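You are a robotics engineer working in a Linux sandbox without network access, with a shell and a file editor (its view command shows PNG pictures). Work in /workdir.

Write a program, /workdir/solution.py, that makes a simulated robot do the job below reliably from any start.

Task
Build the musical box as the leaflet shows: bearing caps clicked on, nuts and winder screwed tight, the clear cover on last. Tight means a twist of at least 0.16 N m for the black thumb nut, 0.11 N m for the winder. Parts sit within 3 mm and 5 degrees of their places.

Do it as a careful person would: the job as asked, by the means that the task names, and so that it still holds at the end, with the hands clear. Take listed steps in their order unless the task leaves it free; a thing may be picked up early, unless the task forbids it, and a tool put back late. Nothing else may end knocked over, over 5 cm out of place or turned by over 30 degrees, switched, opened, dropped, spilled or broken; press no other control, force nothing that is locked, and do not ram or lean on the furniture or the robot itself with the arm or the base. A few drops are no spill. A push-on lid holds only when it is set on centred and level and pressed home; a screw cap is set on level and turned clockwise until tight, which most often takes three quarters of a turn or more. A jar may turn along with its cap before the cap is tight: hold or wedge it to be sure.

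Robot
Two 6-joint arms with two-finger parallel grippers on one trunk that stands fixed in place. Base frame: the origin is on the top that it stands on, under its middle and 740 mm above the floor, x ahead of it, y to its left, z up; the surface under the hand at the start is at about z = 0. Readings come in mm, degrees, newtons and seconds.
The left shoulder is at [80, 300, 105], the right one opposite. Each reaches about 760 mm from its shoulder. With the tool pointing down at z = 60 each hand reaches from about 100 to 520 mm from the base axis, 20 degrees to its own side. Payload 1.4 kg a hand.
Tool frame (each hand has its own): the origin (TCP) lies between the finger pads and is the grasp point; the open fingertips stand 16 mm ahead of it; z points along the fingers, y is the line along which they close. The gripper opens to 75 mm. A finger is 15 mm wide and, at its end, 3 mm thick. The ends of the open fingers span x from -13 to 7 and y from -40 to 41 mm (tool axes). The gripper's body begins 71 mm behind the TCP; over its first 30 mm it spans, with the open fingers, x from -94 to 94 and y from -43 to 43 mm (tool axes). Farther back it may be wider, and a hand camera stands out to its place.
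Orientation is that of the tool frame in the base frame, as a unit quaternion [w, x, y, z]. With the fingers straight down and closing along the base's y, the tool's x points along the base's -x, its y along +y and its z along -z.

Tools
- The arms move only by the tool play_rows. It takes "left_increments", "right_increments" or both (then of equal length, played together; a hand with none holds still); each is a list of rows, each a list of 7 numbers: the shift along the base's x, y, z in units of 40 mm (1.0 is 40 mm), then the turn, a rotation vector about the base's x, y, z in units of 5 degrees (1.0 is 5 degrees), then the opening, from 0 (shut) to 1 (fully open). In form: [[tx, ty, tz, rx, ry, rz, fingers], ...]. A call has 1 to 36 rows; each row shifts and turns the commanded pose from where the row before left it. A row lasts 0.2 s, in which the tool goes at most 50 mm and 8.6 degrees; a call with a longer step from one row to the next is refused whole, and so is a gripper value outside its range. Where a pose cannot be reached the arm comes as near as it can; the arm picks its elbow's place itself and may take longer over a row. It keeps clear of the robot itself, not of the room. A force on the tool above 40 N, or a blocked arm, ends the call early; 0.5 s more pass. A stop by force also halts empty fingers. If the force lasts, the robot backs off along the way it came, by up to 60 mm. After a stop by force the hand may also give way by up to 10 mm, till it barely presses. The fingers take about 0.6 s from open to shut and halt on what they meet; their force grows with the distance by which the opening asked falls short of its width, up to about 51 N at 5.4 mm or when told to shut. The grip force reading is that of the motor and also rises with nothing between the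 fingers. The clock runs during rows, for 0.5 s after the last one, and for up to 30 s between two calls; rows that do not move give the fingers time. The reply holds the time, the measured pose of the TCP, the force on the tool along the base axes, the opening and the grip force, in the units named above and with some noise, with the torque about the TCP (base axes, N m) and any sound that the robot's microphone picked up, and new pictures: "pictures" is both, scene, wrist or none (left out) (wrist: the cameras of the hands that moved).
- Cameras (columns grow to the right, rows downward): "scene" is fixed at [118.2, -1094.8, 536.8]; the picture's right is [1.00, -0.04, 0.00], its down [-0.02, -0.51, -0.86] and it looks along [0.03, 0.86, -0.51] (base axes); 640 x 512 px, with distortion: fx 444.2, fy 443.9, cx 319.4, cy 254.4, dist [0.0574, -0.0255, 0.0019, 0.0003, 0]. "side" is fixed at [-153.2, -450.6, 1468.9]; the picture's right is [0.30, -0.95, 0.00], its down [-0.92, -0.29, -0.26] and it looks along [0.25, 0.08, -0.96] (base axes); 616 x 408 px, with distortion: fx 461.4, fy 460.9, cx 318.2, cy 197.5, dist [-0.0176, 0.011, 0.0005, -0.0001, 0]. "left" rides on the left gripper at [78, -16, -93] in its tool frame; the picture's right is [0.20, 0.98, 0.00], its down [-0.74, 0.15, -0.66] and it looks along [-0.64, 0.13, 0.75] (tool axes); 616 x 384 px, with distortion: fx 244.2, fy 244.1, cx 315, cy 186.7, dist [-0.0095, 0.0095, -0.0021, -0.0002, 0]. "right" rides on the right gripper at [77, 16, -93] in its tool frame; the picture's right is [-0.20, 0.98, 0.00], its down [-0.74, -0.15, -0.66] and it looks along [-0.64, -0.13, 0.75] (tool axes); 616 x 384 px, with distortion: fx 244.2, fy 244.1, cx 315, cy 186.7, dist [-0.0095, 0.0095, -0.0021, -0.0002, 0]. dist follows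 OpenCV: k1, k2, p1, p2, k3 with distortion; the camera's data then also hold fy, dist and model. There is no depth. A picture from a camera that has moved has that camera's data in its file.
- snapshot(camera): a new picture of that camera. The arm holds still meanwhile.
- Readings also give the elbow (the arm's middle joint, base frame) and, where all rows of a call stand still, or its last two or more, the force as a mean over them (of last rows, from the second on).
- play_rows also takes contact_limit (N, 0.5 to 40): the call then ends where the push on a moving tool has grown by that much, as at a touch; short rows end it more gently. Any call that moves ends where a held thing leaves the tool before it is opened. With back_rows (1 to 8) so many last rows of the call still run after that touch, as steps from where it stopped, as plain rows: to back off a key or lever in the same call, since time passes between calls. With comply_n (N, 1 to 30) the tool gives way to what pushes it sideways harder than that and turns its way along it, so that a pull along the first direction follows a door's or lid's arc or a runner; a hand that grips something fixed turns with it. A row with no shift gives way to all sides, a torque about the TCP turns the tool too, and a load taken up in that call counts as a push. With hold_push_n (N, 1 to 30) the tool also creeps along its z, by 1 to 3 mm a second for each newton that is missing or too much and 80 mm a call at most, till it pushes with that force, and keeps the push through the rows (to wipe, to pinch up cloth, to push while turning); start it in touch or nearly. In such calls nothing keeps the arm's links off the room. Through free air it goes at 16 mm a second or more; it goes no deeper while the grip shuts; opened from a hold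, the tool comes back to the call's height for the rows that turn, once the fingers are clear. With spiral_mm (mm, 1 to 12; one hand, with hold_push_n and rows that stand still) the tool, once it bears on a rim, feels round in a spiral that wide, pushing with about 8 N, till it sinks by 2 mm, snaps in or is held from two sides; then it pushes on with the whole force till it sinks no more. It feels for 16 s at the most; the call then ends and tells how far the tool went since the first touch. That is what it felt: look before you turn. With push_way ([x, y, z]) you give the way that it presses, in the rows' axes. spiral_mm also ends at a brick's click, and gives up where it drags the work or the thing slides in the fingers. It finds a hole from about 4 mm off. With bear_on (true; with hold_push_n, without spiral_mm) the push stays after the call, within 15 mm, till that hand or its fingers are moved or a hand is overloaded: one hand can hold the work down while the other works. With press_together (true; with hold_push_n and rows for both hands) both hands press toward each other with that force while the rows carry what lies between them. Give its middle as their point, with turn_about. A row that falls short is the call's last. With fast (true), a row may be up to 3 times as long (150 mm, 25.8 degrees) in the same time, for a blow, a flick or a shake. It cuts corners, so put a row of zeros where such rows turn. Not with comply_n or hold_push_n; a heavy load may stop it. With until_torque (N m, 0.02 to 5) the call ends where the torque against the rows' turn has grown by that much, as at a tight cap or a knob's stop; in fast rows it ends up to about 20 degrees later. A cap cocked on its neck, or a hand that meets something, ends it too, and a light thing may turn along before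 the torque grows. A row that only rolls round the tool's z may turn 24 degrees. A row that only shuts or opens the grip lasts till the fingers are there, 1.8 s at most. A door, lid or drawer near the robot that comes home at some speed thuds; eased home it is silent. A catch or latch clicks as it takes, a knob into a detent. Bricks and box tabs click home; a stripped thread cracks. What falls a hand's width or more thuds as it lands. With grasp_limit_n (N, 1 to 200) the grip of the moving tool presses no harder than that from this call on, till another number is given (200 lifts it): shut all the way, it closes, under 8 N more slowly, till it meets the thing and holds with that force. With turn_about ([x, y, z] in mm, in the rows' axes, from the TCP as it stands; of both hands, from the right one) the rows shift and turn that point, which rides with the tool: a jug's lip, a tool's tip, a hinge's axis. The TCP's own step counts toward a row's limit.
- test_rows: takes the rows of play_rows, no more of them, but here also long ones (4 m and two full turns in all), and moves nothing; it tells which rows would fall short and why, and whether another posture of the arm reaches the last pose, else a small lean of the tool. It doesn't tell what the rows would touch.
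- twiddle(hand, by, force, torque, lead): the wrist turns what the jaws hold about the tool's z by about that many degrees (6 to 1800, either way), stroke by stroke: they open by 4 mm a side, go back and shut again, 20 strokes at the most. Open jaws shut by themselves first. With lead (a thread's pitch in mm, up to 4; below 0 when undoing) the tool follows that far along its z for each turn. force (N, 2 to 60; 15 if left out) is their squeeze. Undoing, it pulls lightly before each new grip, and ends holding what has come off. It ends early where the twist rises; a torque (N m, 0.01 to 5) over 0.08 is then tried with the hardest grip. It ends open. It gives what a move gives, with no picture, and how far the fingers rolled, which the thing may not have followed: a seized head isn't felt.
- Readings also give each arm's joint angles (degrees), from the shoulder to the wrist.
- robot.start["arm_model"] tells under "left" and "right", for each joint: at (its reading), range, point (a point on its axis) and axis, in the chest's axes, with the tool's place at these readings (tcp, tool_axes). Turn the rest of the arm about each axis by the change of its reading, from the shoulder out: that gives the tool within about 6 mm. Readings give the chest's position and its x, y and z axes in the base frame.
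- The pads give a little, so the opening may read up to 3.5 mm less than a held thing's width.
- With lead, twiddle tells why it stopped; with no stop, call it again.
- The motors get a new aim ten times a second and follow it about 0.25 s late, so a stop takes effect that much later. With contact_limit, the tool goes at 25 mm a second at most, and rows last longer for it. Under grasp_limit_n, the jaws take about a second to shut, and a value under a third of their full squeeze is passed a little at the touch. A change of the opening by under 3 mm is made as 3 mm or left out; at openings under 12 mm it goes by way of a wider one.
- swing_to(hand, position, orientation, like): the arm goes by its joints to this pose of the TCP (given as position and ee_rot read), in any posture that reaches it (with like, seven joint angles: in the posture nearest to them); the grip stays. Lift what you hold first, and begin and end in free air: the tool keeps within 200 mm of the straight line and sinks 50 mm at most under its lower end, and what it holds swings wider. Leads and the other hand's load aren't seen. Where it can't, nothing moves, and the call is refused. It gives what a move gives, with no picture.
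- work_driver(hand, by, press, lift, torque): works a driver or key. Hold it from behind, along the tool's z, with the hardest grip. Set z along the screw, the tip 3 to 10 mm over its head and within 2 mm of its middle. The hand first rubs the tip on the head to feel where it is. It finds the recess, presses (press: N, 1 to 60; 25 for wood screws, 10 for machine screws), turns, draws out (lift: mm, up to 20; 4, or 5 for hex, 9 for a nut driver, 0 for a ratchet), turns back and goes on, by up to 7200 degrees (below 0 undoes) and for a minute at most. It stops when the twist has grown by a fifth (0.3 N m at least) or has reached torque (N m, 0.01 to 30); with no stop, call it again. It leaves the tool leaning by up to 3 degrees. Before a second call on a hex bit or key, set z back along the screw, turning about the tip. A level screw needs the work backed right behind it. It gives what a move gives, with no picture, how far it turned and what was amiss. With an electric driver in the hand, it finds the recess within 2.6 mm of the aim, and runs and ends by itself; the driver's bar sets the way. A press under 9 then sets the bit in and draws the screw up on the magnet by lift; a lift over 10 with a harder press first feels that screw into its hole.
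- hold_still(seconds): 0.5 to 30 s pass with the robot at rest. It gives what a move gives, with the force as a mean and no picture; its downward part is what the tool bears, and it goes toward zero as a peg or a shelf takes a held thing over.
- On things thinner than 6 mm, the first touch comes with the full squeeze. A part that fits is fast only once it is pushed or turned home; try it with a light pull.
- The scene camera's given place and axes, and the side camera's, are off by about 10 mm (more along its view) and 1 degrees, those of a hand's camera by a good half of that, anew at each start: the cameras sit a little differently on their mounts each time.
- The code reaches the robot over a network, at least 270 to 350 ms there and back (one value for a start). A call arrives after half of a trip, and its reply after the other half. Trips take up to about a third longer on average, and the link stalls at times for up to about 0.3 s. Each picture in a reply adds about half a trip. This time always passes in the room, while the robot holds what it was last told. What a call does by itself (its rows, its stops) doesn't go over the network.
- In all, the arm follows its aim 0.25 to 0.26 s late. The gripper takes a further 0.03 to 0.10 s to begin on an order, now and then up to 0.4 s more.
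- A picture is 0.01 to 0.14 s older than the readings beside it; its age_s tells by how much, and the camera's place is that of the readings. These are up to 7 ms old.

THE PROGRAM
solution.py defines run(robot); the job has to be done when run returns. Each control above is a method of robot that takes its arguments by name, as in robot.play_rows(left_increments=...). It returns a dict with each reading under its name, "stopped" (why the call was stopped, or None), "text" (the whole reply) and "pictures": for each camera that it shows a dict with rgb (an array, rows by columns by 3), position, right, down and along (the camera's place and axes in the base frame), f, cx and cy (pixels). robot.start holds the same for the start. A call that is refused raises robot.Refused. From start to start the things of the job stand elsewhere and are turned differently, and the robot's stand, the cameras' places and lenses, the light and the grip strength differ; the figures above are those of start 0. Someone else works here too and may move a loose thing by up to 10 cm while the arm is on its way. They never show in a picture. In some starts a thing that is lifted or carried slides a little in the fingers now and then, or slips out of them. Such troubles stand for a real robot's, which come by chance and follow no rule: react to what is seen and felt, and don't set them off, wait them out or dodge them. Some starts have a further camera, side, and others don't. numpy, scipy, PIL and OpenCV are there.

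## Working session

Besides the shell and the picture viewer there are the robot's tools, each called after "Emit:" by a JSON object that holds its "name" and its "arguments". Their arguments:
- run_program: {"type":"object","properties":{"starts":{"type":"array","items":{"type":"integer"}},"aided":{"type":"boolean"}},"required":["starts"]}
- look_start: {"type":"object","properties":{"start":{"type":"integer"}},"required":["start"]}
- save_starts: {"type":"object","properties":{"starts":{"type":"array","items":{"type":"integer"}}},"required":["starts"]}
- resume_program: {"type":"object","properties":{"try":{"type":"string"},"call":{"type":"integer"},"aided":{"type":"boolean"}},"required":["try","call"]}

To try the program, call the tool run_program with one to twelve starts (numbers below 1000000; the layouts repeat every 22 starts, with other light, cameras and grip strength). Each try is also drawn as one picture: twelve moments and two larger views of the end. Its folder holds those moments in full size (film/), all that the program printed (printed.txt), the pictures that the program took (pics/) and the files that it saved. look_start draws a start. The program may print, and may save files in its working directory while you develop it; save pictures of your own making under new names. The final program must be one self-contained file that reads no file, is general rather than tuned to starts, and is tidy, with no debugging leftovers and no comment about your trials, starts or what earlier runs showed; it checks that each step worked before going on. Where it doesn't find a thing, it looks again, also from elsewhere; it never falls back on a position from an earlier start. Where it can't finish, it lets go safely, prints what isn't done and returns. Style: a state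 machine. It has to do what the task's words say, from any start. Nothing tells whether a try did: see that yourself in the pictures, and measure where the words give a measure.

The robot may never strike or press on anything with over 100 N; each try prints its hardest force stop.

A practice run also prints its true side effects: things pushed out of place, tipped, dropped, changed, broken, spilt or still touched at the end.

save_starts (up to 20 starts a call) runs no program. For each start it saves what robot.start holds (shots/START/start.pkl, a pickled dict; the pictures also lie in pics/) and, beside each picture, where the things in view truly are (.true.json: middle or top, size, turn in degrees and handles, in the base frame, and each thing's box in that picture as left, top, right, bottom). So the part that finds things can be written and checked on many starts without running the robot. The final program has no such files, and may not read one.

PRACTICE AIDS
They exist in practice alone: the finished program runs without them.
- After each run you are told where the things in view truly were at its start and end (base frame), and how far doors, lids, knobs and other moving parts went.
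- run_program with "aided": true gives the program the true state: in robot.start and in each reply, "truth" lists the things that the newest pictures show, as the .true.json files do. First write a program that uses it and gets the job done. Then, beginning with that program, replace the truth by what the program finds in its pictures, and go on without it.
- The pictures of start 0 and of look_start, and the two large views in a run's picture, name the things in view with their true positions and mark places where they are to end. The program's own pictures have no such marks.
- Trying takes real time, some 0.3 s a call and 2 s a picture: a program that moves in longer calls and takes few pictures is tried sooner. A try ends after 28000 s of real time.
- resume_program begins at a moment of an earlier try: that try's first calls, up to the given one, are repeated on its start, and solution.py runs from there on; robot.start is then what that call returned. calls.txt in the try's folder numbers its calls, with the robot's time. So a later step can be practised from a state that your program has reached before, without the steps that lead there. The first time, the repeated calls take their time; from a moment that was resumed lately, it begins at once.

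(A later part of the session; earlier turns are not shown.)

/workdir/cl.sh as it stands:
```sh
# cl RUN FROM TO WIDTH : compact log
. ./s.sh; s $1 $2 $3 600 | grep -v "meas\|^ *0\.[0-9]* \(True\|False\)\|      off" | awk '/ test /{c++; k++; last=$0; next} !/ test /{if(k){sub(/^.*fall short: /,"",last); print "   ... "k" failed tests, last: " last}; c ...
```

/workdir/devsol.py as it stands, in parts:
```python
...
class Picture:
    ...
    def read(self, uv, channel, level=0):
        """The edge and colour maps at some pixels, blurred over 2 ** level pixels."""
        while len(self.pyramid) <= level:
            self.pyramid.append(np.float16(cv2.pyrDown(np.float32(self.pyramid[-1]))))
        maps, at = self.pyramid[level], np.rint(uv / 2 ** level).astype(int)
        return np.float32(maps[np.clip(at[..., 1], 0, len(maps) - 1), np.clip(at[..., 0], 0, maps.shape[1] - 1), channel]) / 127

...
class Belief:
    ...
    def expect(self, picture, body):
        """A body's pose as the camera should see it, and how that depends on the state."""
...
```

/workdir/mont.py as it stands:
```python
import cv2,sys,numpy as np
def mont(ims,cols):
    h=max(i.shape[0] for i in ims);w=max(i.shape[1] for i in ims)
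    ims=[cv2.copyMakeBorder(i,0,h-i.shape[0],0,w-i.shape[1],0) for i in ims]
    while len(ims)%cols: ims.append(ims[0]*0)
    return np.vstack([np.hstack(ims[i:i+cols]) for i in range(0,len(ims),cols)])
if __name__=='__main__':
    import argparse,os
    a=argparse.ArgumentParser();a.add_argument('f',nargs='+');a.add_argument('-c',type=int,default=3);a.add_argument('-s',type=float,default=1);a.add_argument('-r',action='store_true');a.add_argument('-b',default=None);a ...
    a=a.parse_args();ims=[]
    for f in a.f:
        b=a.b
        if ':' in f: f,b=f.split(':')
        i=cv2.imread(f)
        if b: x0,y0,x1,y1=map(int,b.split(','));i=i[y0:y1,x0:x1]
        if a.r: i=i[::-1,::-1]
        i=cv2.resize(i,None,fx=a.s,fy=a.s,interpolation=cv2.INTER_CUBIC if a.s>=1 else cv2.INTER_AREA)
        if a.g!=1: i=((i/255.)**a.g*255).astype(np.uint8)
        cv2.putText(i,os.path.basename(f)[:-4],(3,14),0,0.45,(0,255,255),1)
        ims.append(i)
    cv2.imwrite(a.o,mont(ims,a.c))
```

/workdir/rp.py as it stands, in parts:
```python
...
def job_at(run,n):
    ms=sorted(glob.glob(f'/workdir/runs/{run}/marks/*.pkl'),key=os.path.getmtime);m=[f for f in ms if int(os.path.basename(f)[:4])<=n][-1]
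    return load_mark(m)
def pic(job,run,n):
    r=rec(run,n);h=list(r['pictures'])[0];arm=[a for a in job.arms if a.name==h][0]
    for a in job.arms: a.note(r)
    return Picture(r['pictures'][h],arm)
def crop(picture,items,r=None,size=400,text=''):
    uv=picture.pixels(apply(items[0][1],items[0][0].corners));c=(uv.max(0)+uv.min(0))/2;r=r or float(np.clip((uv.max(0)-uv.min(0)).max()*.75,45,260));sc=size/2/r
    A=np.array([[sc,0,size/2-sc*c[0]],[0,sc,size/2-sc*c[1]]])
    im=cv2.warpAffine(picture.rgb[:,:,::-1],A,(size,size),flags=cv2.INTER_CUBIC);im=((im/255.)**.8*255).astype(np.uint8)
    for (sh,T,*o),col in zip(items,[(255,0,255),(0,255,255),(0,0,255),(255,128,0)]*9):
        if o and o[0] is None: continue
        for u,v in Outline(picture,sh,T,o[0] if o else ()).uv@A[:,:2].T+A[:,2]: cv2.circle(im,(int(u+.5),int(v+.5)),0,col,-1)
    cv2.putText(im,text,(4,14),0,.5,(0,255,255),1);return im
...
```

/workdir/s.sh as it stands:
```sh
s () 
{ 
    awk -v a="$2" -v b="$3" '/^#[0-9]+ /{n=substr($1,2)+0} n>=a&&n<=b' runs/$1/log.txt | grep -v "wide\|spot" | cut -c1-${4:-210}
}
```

```bash
cd /workdir; awk '/NEXT_STEP comb/{f=1} /NEXT_STEP bar/{f=0} f' runs/046_start122/log.txt | grep "^==\|leg\|JUDGE\|insp\|SETB" | sed 's/  */ /g; s/, setbacks.*//' | cut -c1-110 | tail -n +18; bash cl.sh 046_start122 319 326 170; cat > z9.py <<'EOF'
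exec(open('rp.py').read())
ims=[]
for run,n in [('046_start122',k) for k in map(int,sys.argv[1:])]:
    try:
        job=job_at(run,n); p=pic(job,run,n)
    except Exception as e: print(n,e); continue
    B=job.belief; body=[b for b in job.parts if b.name=='comb'][0]
    if body.T is None:
        j2=job_at(run,n+12); body.T=[b for b in j2.parts if b.name=='comb'][0].T; B.put(body,body.T,ON_TABLE)
    ims.append(crop(p,[(COMB,B.expect(p,body)[0],None)],size=480,text=str(n)))
cv2.imwrite('v/a.png',np.vstack([np.hstack(ims[:3]),np.hstack(ims[3:6])]))
EOF
ls runs/046_start122/rec | sed -n '1,2000p' | tr -d '.pkl' | awk '$1>=264 && $1<=380' | while read n; do s=$(stat -c %s runs/046_start122/rec/$n.pkl); [ $s -gt 20000 ] && echo -n "$n "; done
```

```text
== LOCATE comb [call 326
== SEARCH comb [call 326
== PLAN comb [call 336
 leg GRASP right 0 [84. 96. 0.] part at [ 339.97 -110.11 -0. ] cpu 0.3
== GRASP comb [call 352
== PLAN comb [call 359
 leg SET_DOWN right * [124. 64. 0.] part at [ 339.87 -109.26 27.15] cpu 0.3
== SET_DOWN comb [call 375
== PLAN comb [call 382
 leg GRASP left 4 last part at [124.68 64.36 -0.03] cpu 0.3
== GRASP comb [call 393
== PLAN comb [call 402
 leg INSERT left * last part at [124.44 64.21 27.44] cpu 0.0
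== INSERT comb [call 402
== PRESS comb [call 414
== VERIFY comb [call 422
 insp [-0.87 -0.15 -0.85 -0.3 5.03 -0.42] [(0.76, np.float64(0.63), 0.93)]
 insp [-1.25 -0.18 -0.62 -0.27 5.19 -0.45] [(0.75, np.float64(0.64), 0.92)]
 insp [-0.8 0.04 -0.54 -0.2 4.86 -0.3 ] [(0.76, np.float64(0.64), 0.92), (0.78, np.float64(0.75), 0.97)]
 insp [-0.91 0.05 -0.48 -0.18 5. -0.31] [(0.75, np.float64(0.64), 0.92), (0.78, np.float64(0.74), 0.97)]
 insp [-0.84 -0.29 -0.39 -0.08 4.67 -0.15] [(0.76, np.float64(0.61), 0.92), (0.77, np.float64(0.75), 0.97), (0
 insp [-0.93 -0.3 -0.32 -0.1 4.76 -0.14] [(0.76, np.float64(0.6), 0.93), (0.77, np.float64(0.75), 0.98), (0.76
 insp [-0.77 -0.21 -0.5 -0.16 4.43 -0.23] [(0.74, np.float64(0.6), 0.92), (0.77, np.float64(0.75), 0.97), (0.7
 insp [-0.83 -0.22 -0.46 -0.17 4.5 -0.22] [(0.74, np.float64(0.6), 0.92), (0.78, np.float64(0.75), 0.98), (0.7
 JUDGE PRESS [-0.77 -0.21 -0.5 ] misfit [0.8 0.5 4.44]
== PRESS comb [call 428
== VERIFY comb [call 435
 insp [-0.8 -0.13 -0.96 -0.46 4.98 -0.37] [(0.73, np.float64(0.61), 0.93)]
 insp [-1.15 -0.18 -0.78 -0.42 5.11 -0.39] [(0.72, np.float64(0.63), 0.93)]
 insp [-0.8 0.04 -0.6 -0.27 4.8 -0.31] [(0.73, np.float64(0.63), 0.92), (0.76, np.float64(0.77), 0.97)]
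 insp [-0.91 0.03 -0.54 -0.24 4.92 -0.32] [(0.73, np.float64(0.62), 0.92), (0.76, np.float64(0.77), 0.97)]
 insp [-0.84 -0.31 -0.47 -0.19 4.56 -0.17] [(0.72, np.float64(0.6), 0.92), (0.76, np.float64(0.77), 0.97), (0.
 insp [-0.92 -0.32 -0.4 -0.22 4.66 -0.16] [(0.72, np.float64(0.59), 0.93), (0.76, np.float64(0.77), 0.97), (0.
 insp [-0.77 -0.23 -0.6 -0.26 4.42 -0.28] [(0.72, np.float64(0.6), 0.92), (0.76, np.float64(0.77), 0.97), (0.7
 insp [-0.82 -0.23 -0.55 -0.27 4.48 -0.26] [(0.72, np.float64(0.59), 0.93), (0.75, np.float64(0.77), 0.98), (0
 JUDGE PRESS [-0.77 -0.23 -0.6 ] misfit [0.8 0.6 4.44]
== PRESS comb [call 441
== VERIFY comb [call 448
 insp [-0.92 -0.12 -0.78 -0.26 4.93 -0.31] [(0.74, np.float64(0.61), 0.92)]
 insp [-1.29 -0.14 -0.59 -0.17 5.09 -0.32] [(0.74, np.float64(0.63), 0.92)]
 insp [-0.79 0.09 -0.57 -0.17 4.78 -0.31] [(0.74, np.float64(0.64), 0.91), (0.75, np.float64(0.73), 0.98)]
 insp [-0.9 0.1 -0.5 -0.15 4.89 -0.3 ] [(0.74, np.float64(0.63), 0.92), (0.75, np.float64(0.73), 0.98)]
 insp [-0.86 -0.23 -0.38 -0.1 4.53 -0.14] [(0.73, np.float64(0.59), 0.92), (0.75, np.float64(0.73), 0.97), (0.
 insp [-0.94 -0.24 -0.34 -0.1 4.62 -0.14] [(0.73, np.float64(0.6), 0.92), (0.75, np.float64(0.73), 0.97), (0.7
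 insp [-0.8 -0.16 -0.55 -0.19 4.44 -0.26] [(0.73, np.float64(0.6), 0.93), (0.75, np.float64(0.73), 0.97), (0.7
 insp [-0.86 -0.16 -0.52 -0.19 4.47 -0.26] [(0.73, np.float64(0.6), 0.92), (0.75, np.float64(0.73), 0.98), (0.
 JUDGE NEXT_STEP [-0.8 -0.16 -0.55] misfit [0.81 0.55 4.45]
#321 t415 r n22 [-10.9 -12. -48.5 -1.3 20.9 164.9] -> p [352.3, -100.8, 52.5] F [-0.2, 0.1, -0.7] gap 61.3 0.2 
#322 t417 r n3 [ 0.6 -0.5 -22.2 -0.4 0.5 0.6] -> p [353.4, -100.9, 30.9] F [-0.2, 0.0, -0.3] gap 61.3 0.1 
#323 t419 r n4 [ 0.1 -0.8 -10.7 -0. 0.4 0.1] conta=5.0 -> p [353.4, -102.7, 20.2] F [0.1, -0.4, 0.4] gap 61.3 0.1 
#324 t420 r n1 [0. 0. 0. 0. 0. 0.] -> p [355.3, -100.8, 19.9] F [1.7, 1.4, 2.0] gap 31.1 60.1 
!! SETBACK the fingers did not close on it @ close_on < take < grasp
#325 t422 r n2 [0. 0. 0. 0. 0. 0.] -> p [355.1, -101.0, 19.5] F [1.0, 1.2, 2.5] gap 42.9 0.0 
#326 t424 r n5 [ 0.2 -0.2 30.1 0. -0. -0. ] -> p [353.9, -103.3, 48.5] F [0.5, -0.1, -0.4] gap 43.2 0.1 
== SEARCH comb [call 326, setbacks 2, cpu 59, rss 353]
0269 0270 0273 0293 0295 0297 0299 0301 0303 0321 0322 0328 0330 0332 0334 0336 0354 0355 0356 0359 0378 
```

```bash
cd /workdir; OMP_NUM_THREADS=1 python z9.py 269 299 301 332 354 359
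```

```text
(no output)
```

View /workdir/v/a.png

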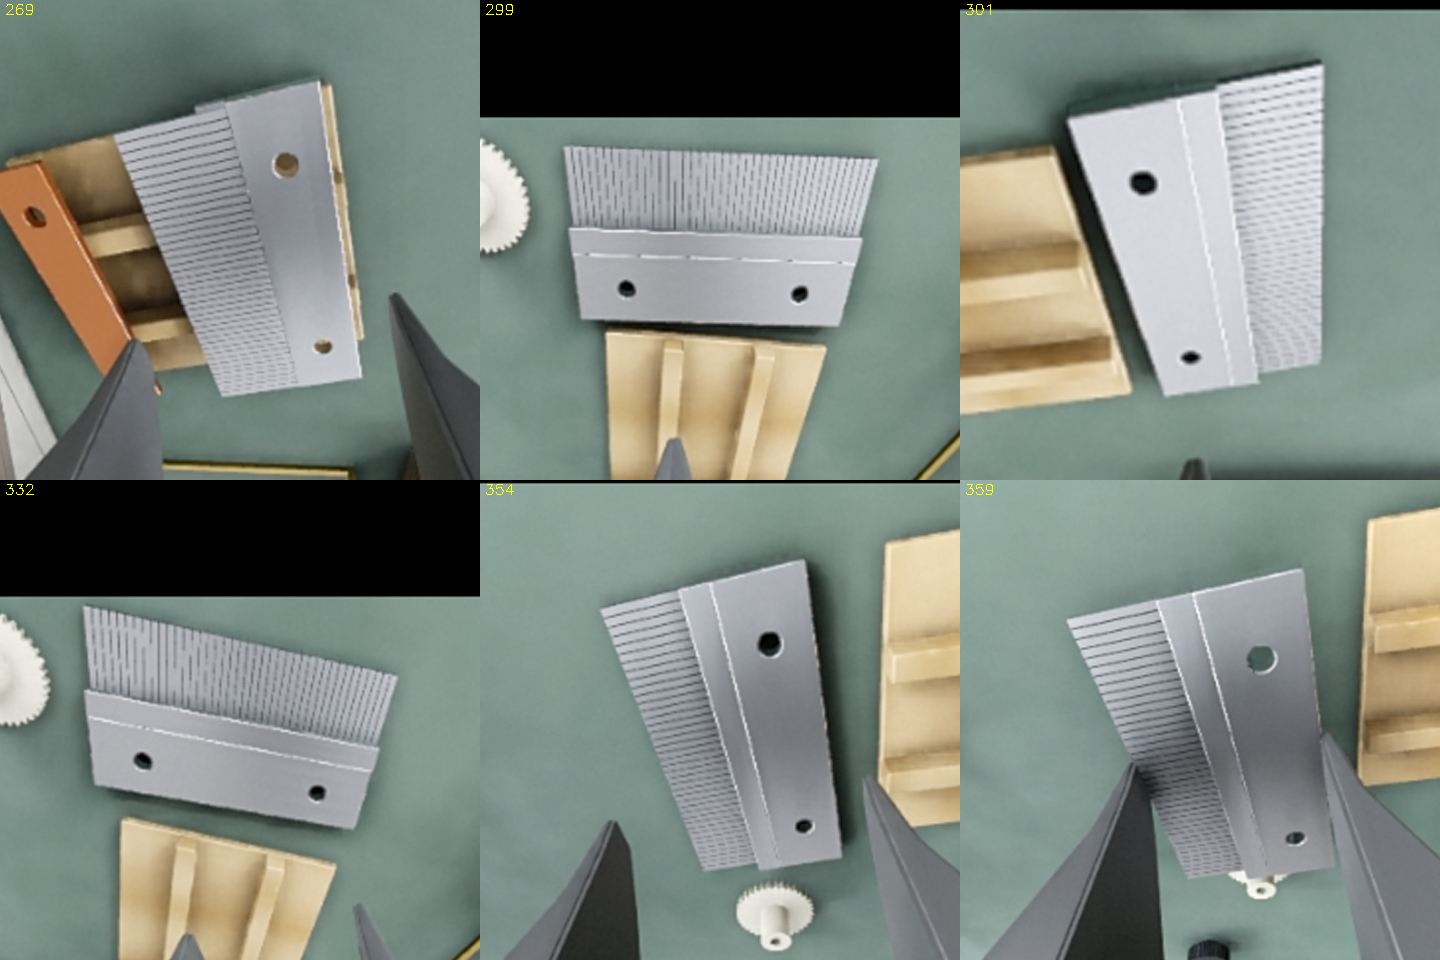

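```bash
cd /workdir; grep "^==\|leg \|SETB\|spot\|SEEK\|FOUND\|force stop\|JUDGE" runs/046_start123/log.txt | sed 's/  */ /g; s/, setbacks.*//; s/ cpu.*//; s/ pics.*//' | cut -c1-100 | grep -v "== LOCATE\|== RECOVER\|== PLAN" | awk '{printf "%s;", $0} END{print ""}' | cut -c1-7500; grep -n "STOP" runs/046_start123/log.txt | grep -v "changed by as much" | cut -c1-260 | head
```

```text
== SURVEY cylinder [call 0; FOUND base [220.42 148.13 -0. ] yaw 1 merit 0.59; FOUND leaflet [471.1 -97.63 0. ] yaw 1 merit 0.39; FOUND comb [318.21 -92.62 14.55] yaw 1 merit 0.68; FOUND bar [380.66 -91.48 13.3 ] yaw 1 merit 0.63; FOUND barrel [ 334.17 -213.74 0.03] yaw 4 merit 0.60; FOUND cover [388.76 147.43 -0.15] yaw 1 merit 0.19; FOUND comb rest [337.87 -92.3 0.02] yaw 1 merit 0.51; FOUND cylinder rest [171.68 -92.67 0.16] yaw 95 merit 0.66; FOUND cylinder [ 82.29 -106.15 16.24] yaw -156 merit 0.53; FOUND cap [392.09 -13.58 5.01] yaw 103 merit 0.52; FOUND cap [ 247.19 -165.53 5.01] yaw 72 merit 0.41; FOUND nut [ 277.72 -271.7 -0. ] yaw 1 merit 0.75; FOUND nut [ 132.16 -229.31 0.02] yaw 1 merit 0.69; FOUND winder [254.45 -89.33 9.8 ] yaw -55 merit 0.58; FOUND brake [ 431.04 -100.94 -0.08] yaw 140 merit 0.55; FOUND wheel [85.86 67.96 0.08] yaw 2 merit 0.64;== CALIBRATE cylinder [call 26;== NEXT_STEP cylinder [call 44; leg GRASP left 4 last part at [ 83.44 -110.06 15.99];== GRASP cylinder [call 46; leg INSERT left * last part at [ 80.87 -110.14 42.68];== INSERT cylinder [call 55;== VERIFY cylinder [call 73; JUDGE NEXT_STEP [-0.32 0.66 0.73] misfit [0.74 0.73 0.28];== NEXT_STEP cap [call 73; leg GRASP right 18 [ 98.91 -26.75 5. ] part at [392.76 -22.43 5. ];== GRASP cap [call 97; leg SET_DOWN right * [ 420. -173.5 5. ] part at [395.09 -22.96 34.7 ];== SET_DOWN cap [call 125; leg GRASP right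 15 [100. -24. 0.] part at [ 420.74 -174.86 4.97];== GRASP cap [call 149; leg SET_DOWN right * [100. -24. 0.] part at [ 418.09 -173.18 34.13];== SET_DOWN cap [call 176; leg GRASP left 0 last part at [ 98.26 -24.2 0.02];== GRASP cap [call 195; leg INSERT left * last part at [100.06 -23.86 28.43];== INSERT cap [call 202;== VERIFY cap [call 215; JUDGE NEXT_STEP [0. 0. 0.] misfit [0. 0. 0.];== NEXT_STEP cap [call 223; leg GRASP right 10 [ 252. -213.5 5. ] part at [ 244.85 -172.83 5.01];== GRASP cap [call 239; leg SET_DOWN right * [ 252. -213.5 5. ] part at [ 245.3 -171.64 33.45];== SET_DOWN cap [call 264; leg GRASP right 7 [ 100. -152. 0.] part at [ 252.23 -212.07 5.01];== GRASP cap [call 287; leg SET_DOWN right * [ 100. -152. 0.] part at [ 252.15 -212.54 35.35];== SET_DOWN cap [call 314; leg GRASP left 0 last part at [ 100.12 -150.85 -0. ];== GRASP cap [call 330;!! SETBACK it is not where it was @ watch < take < grasp;== SEARCH cap [call 334; spot [ 10.08 -240.84 33. ] 2; spot [ 9.08 -257.84 32. ] 3; spot [ 14.08 -234.84 31. ] 4; spot [ -6.92 -259.84 14. ] 5; SEEK False 32 guesses 3 s; spot [-74.92 -70.84 13. ] 2; SEEK False 32 guesses 1 s; spot [ -4.92 -65.84 38. ] 2; spot [-19.92 -66.84 33. ] 3; spot [-16.92 -65.84 36. ] 4; spot [-25.92 -68.84 11. ] 5; SEEK False 32 guesses 3 s;!! SETBACK it is not to be found @ search;== SEARCH cap [call 357; FOUND cap [ 93.14 -148.53 5. ] yaw 99 merit 0.25;== SEARCH cap [call 389; spot [ 8.62 -231.91 33. ] 3; spot [ 9.62 -230.91 32. ] 4; spot [ -5.38 -253.91 13. ] 5; spot [ 3.62 -264.91 8. ] 6; SEEK False 32 guesses 3 s; spot [-11.38 -56.91 53. ] 3; spot [-32.38 -59.91 44. ] 4; spot [-33.38 -60.91 41. ] 5; spot [-30.38 -61.91 40. ] 6; SEEK False 32 guesses 4 s; spot [-116.38 -61.91 3. ] 3; SEEK False 28 guesses 2 s;!! SETBACK it is not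 to be found @ search;== SEARCH cap [call 413; FOUND cap [ 115.3 -149.09 4.98] yaw -102 merit 0.27;== SEARCH cap [call 445; spot [-30.08 -56.94 43. ] 3; spot [-35.08 -59.94 42. ] 4; spot [-36.08 -58.94 41. ] 5; spot [-35.08 -59.94 42. ] 6; SEEK False 32 guesses 3 s; spot [ 9.92 -231.94 28. ] 3; spot [ -9.08 -254.94 13. ] 4; spot [ -14.08 -255.94 12. ] 5; SEEK False 32 guesses 3 s; spot [-95.08 -66.94 13. ] 3; SEEK False 32 guesses 2 s;!! SETBACK it is not to be found @ search;== SEARCH cap [call 467; spot [ 102. -158. 9.] 11; spot [ 99. -157. 12.] 12; spot [ 98. -158. 13.] 13; spot [ 97. -159. 14.] 14; SEEK False 32 guesses 3 s; spot [ 462. -260. 3.] 11; spot [ 465. -263. 2.] 12; spot [ 466. -264. 1.] 13; spot [ 467. -265. 2.] 14; SEEK True 32 guesses 4 s;== SLIDE cap [call 515;!! SETBACK no hand can pick it up @ slide;== SEARCH cap [call 516; spot [ 319.96 -444.53 13. ] 2; spot None 3; spot [ 264.96 -264.53 8. ] 2; spot [ 267.96 -269.53 1. ] 3; spot [ 266.96 -292.53 12. ] 4; spot [ 267.96 -269.53 5. ] 5; SEEK False 32 guesses 4 s; spot [ 309.96 -479.53 3. ] 2; spot None 3;!! SETBACK it is not to be found @ search;== SEARCH cap [call 532; FOUND cap [ 121.41 -147.98 5. ] yaw -99 merit 0.27;== SEARCH cap [call 562; spot [ 10.95 -236.32 33. ] 3; spot [ 11.95 -233.32 32. ] 4; spot [ -5.05 -252.32 13. ] 5; spot [ -30.05 -277.32 12. ] 6; SEEK False 32 guesses 3 s; spot [ 5.95 -56.32 58. ] 3; spot [-19.05 -55.32 47. ] 4; spot [-30.05 -56.32 42. ] 5; spot [-33.05 -57.32 39. ] 6; SEEK False 29 guesses 3 s; spot [-24.05 -61.32 43. ] 3; spot [-35.05 -60.32 42. ] 4; spot [-36.05 -59.32 41. ] 5; spot [-35.05 -60.32 42. ] 6; SEEK False 32 guesses 4 s;!! SETBACK it is not to be found @ search;== SEARCH cap [call 591; spot [ 102. -152. 9.] 11; spot [ 103. -141. 12.] 12; spot [ 102. -140.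 13.] 13; spot [ 103. -149. 2.] 14; SEEK False 32 guesses 3 s; spot [-36. 148. 9.] 11; spot [-41. 163. 12.] 12; SEEK False 32 guesses 4 s; spot [138. 112. 3.] 11; spot [139. 115. 2.] 12; spot [138. 116. 1.] 13; spot [137. 127. 2.] 14; SEEK False 32 guesses 4 s;!! SETBACK it is not to be found @ search;== SEARCH cap [call 643; spot [ 15.95 -226.32 33. ] 3; spot [ 8.95 -237.32 32. ] 4; spot [ 9.95 -236.32 33. ] 5; spot [ 8.95 -237.32 32. ] 6; SEEK False 32 guesses 4 s; spot [ 5.95 -56.32 58. ] 3; spot [-17.05 -57.32 45. ] 4; spot [-26.05 -58.32 44. ] 5; spot [-31.05 -59.32 41. ] 6; SEEK False 32 guesses 4 s; spot [-24.05 -61.32 43. ] 3; spot [-21.05 -60.32 44. ] 4; spot [-10.05 -61.32 49. ] 5; spot [-11.05 -62.32 48. ] 6; SEEK False 32 guesses 4 s;!! SETBACK it is not to be found @ search;== SEARCH cap [call 670; spot [ 102. -152. 15.] 11; spot [ 99. -157. 14.] 12; spot [ 98. -160. 13.] 13; spot [ 97. -159. 14.] 14; SEEK False 32 guesses 4 s; spot [ 78. 106. 9.] 11; spot [ 75. 105. 12.] 12; spot [ 76. 104. 13.] 13; spot [77. 99. 14.] 14; SEEK False 32 guesses 4 s; spot [ 162. -350. 9.] 11; spot [ 167. -349. 14.] 12; spot [ 162. -350. 11.] 13; spot [ 167. -351. 6.] 14; SEEK False 32 guesses 4 s;!! SETBACK it is not to be found @ search;== SEARCH cap [call 741; spot [ 105.95 -141.32 13. ] 3; spot [ 104.95 -142.32 12. ] 4; spot [ 103.95 -141.32 13. ] 5; spot [ 104.95 -142.32 12. ] 6; SEEK True 29 guesses 4 s; leg GRASP left 1 last part at [ 102.91 -150.34 0. ];== GRASP cap [call 777; leg INSERT left * last part at [ 102.43 -151.4 27.61];== INSERT cap [call 784;== VERIFY cap [call 795; JUDGE NEXT_STEP [ 0. -0. 0.] misfit [0. 0. 0.];== NEXT_STEP comb [call 802; leg GRASP left 5 last part at [ 318.12 -101.64 13.85];== GRASP comb [call 802;!! SETBACK it is not where it was @ watch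 < take < grasp;== SEARCH comb [call 805; spot [ 373.4 -286.63 3. ] 2; spot [ 394.4 -277.63 4. ] 3; spot [ 403.4 -302.63 3. ] 4; spot None 5; spot [273.4 -41.63 3. ] 2; spot [266.4 -58.63 2. ] 3; spot [267.4 -57.63 1. ] 4; spot [268.4 -58.63 2. ] 5; SEEK True 16 guesses 2 s; leg GRASP right 0 [ 92. -112. 0.] part at [ 317.93 -101.98 14.14];== GRASP comb [call 842; leg SET_DOWN right * [ 92. -112. 0.] part at [ 319.17 -101.34 40.65];== SET_DOWN comb [call 865; leg GRASP left 5 last part at [ 91.19 -112.1 0.02];== GRASP comb [call 882;!! SETBACK it is not where it was @ watch < take < grasp;== SEARCH comb [call 886; spot [-68.49 77.77 3. ] 2; SEEK True 16 guesses 1 s;== SLIDE 
1512:#1376 t1845 l n22 [-46.7 -17.9   2.6  -0.8   0.5   0.2] hold_=4.0 push_=[0, 0, -1] -> p [-9.0, 82.8, 20.0] F [1.8, 1.0, 4.2] M [-0.01, -0.05, 0.08] gap 0.0 0.1 STOP row 11 (left hand): the force on the tool passed its limit at 43 N (the reading stops so f
```

```bash
cd /workdir; ls; wc -l src/*.py; cat dev.json; ls runs 2>/dev/null | tail -5
```

```text
__pycache__
at.sh
ba2.py
ba_base.py
cal.py
cal2.py
cal3.py
capstat.py
cl.sh
cov.py
dbg.py
dev.json
dev.py
devhook.py
devsol.py
dump.py
dv.py
e1.py
e2.py
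e3.py
ed.py
ends.py
exp1.py
exp2.py
exp3.py
exp4.py
exp5.py
exp6.py
exp7.py
fing.py
fing2.py
fing3.py
fm.py
hz.py
lg.sh
m1.log
m2.log
m2.py
mk.sh
mock.py
mock2.py
mont.py
mp.py
old
p1.py
p2.py
parts.py
pics
q1.py
q2.py
q3.py
q4.py
q5.py
rep.py
resurvey.py
rp.py
runs
rv.py
s.sh
shots
sk1.py
slips.py
solution.py
src
st1.py
st2.py
start0
sv.py
t1.py
t10.py
t11.py
t12.py
t13.py
t14.py
t15.py
t16.py
t17.py
t18.py
t19.py
t2.py
t20.py
t21.py
t22.py
t23.py
t24.py
t3.py
t4.py
t5.py
t6.py
t7.py
t8b.py
t9.py
tp2.py
tplan.py
truth.py
v
x1.py
z1.py
z2.py
z3.py
z4.py
z5.py
z6.py
z7.py
z8.py
z9.py
   164 src/a_geom.py
    99 src/b_shape.py
   222 src/c_models.py
   287 src/d_vision.py
   227 src/e_belief.py
   157 src/f_arm.py
   488 src/g_plan.py
   386 src/h_find.py
   135 src/i_eyes.py
   330 src/j_hands.py
   345 src/k_job.py
  2840 total
{}
046_start125
046_start126
046_start127
046_start128
046_start129
```

```bash
cd /workdir; cat rp.py; cat cl.sh; cat z9.py
```

```text
# replay helpers: exec(open('rp.py').read())
import glob,os,pickle,sys
_src=''.join(open(f).read() for f in sorted(glob.glob('/workdir/src/[a-y]_*.py')))+open('/workdir/devhook.py').read()
import types
devsol=types.ModuleType('devsol');sys.modules['devsol']=devsol;exec(compile(_src,'devsol','exec'),devsol.__dict__)
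globals().update({k:v for k,v in devsol.__dict__.items() if not k.startswith('__')})
devsol.log=lambda *a:print(*a) if VERB[0] else None
devsol.show=lambda *a,**k:None
VERB=[False]
def rec(run,n):
    name,k,r=pickle.load(open(f'/workdir/runs/{run}/rec/{n:04d}.pkl','rb'))
    r['pictures']={h:{**p,'rgb':cv2.imdecode(p['rgb'],1)} for h,p in r['pictures'].items()};return r
def job_at(run,n):
    ms=sorted(glob.glob(f'/workdir/runs/{run}/marks/*.pkl'),key=os.path.getmtime);m=[f for f in ms if int(os.path.basename(f)[:4])<=n][-1]
    return load_mark(m)
def pic(job,run,n):
    r=rec(run,n);h=list(r['pictures'])[0];arm=[a for a in job.arms if a.name==h][0]
    for a in job.arms: a.note(r)
    return Picture(r['pictures'][h],arm)
def crop(picture,items,r=None,size=400,text=''):
    uv=picture.pixels(apply(items[0][1],items[0][0].corners));c=(uv.max(0)+uv.min(0))/2;r=r or float(np.clip((uv.max(0)-uv.min(0)).max()*.75,45,260));sc=size/2/r
    A=np.array([[sc,0,size/2-sc*c[0]],[0,sc,size/2-sc*c[1]]])
    im=cv2.warpAffine(picture.rgb[:,:,::-1],A,(size,size),flags=cv2.INTER_CUBIC);im=((im/255.)**.8*255).astype(np.uint8)
    for (sh,T,*o),col in zip(items,[(255,0,255),(0,255,255),(0,0,255),(255,128,0)]*9):
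        if o and o[0] is None: continue
        for u,v in Outline(picture,sh,T,o[0] if o else ()).uv@A[:,:2].T+A[:,2]: cv2.circle(im,(int(u+.5),int(v+.5)),0,col,-1)
    cv2.putText(im,text,(4,14),0,.5,(0,255,255),1);return im
from mont import mont
class Stop(BaseException): pass
class Replay:
    """Feeds recorded replies; raises Stop after the picture of call `until` was used."""
    Refused=type('Refused',(Exception,),{})
    def __init__(s,run,n,until): s.run,s.n,s.until=run,n,until
    def test_rows(s,**k): return {'text':''}
    def play_rows(s,**k):
        if s.n>=s.until: raise Stop
        s.n+=1
        while not os.path.exists(f'/workdir/runs/{s.run}/rec/{s.n:04d}.pkl'): s.n+=1
        devsol.DEV['calls']=s.n;return rec(s.run,s.n)
def replay(run,frm,until):
    ms=sorted(glob.glob(f'/workdir/runs/{run}/marks/*.pkl'),key=os.path.getmtime);m=[f for f in ms if int(os.path.basename(f)[:4])<=frm][-1]
    job=load_mark(m);name=os.path.basename(m)[:-4];n=int(name[:4]);R=Replay(run,n,until);devsol.mark=lambda *a:None
    k=n
    while k>0 and not os.path.exists(f'/workdir/runs/{run}/rec/{k:04d}.pkl'): k-=1
    for a in job.arms:
        a.robot=R
        if k: a.note(rec(run,k))
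    try: job.run(State[name[5:].upper()])
    except Stop: pass
    return job
def overlay(p,B,sc=2,only=None):
    im=cv2.resize(p.rgb[:,:,::-1],None,fx=sc,fy=sc,interpolation=cv2.INTER_CUBIC);im=((im/255.)**.8*255).astype(np.uint8)
    for b in B.bodies:
        if b.T is not None and b.name!='leaflet' and (only is None or b.name in only):
            T,H=B.expect(p,b)
            for u,v in (Outline(p,b.shape,T,B.blockers(p,b)).uv+.5)*sc: cv2.circle(im,(int(u),int(v)),0,(255,0,255) if b is B.base else (0,0,255) if b.holder else (255,255,0),-1)
    return im
def zoom(p,B,box,sc=6,only=None):
    x0,y0,x1,y1=box
    im=cv2.resize(p.rgb[y0:y1,x0:x1,::-1],None,fx=sc,fy=sc,interpolation=cv2.INTER_CUBIC);im=((im/255.)**.8*255).astype(np.uint8)
    for b in B.bodies:
        if b.T is not None and b.name!='leaflet' and (only is None or b.name in only):
            T,H=B.expect(p,b)
            for u,v in (Outline(p,b.shape,T,B.blockers(p,b)).uv+.5-(x0,y0))*sc: cv2.circle(im,(int(u),int(v)),1,(255,0,255) if b is B.base else (0,255,0) if b.holder else (255,255,0),-1)
    return im
# cl RUN FROM TO WIDTH : compact log
. ./s.sh; s $1 $2 $3 600 | grep -v "meas\|^ *0\.[0-9]* \(True\|False\)\|      off" | awk '/ test /{c++; k++; last=$0; next} !/ test /{if(k){sub(/^.*fall short: /,"",last); print "   ... "k" failed tests, last: " last}; c=0;k=0} {print}' | grep -v "^== \(LOCATE\|PLAN\|RECOVER\|GRASP\)" | sed 's/ M \[[^]]*\]//; s/pictu=wrist//; s/  */ /g; s/ hand out of reach, approached as far as the arm can//' | cut -c1-${4:-240}
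exec(open('rp.py').read())
ims=[]
for run,n in [('046_start122',k) for k in map(int,sys.argv[1:])]:
    try:
        job=job_at(run,n); p=pic(job,run,n)
    except Exception as e: print(n,e); continue
    B=job.belief; body=[b for b in job.parts if b.name=='comb'][0]
    if body.T is None:
        j2=job_at(run,n+12); body.T=[b for b in j2.parts if b.name=='comb'][0].T; B.put(body,body.T,ON_TABLE)
    ims.append(crop(p,[(COMB,B.expect(p,body)[0],None)],size=480,text=str(n)))
cv2.imwrite('v/a.png',np.vstack([np.hstack(ims[:3]),np.hstack(ims[3:6])]))
```

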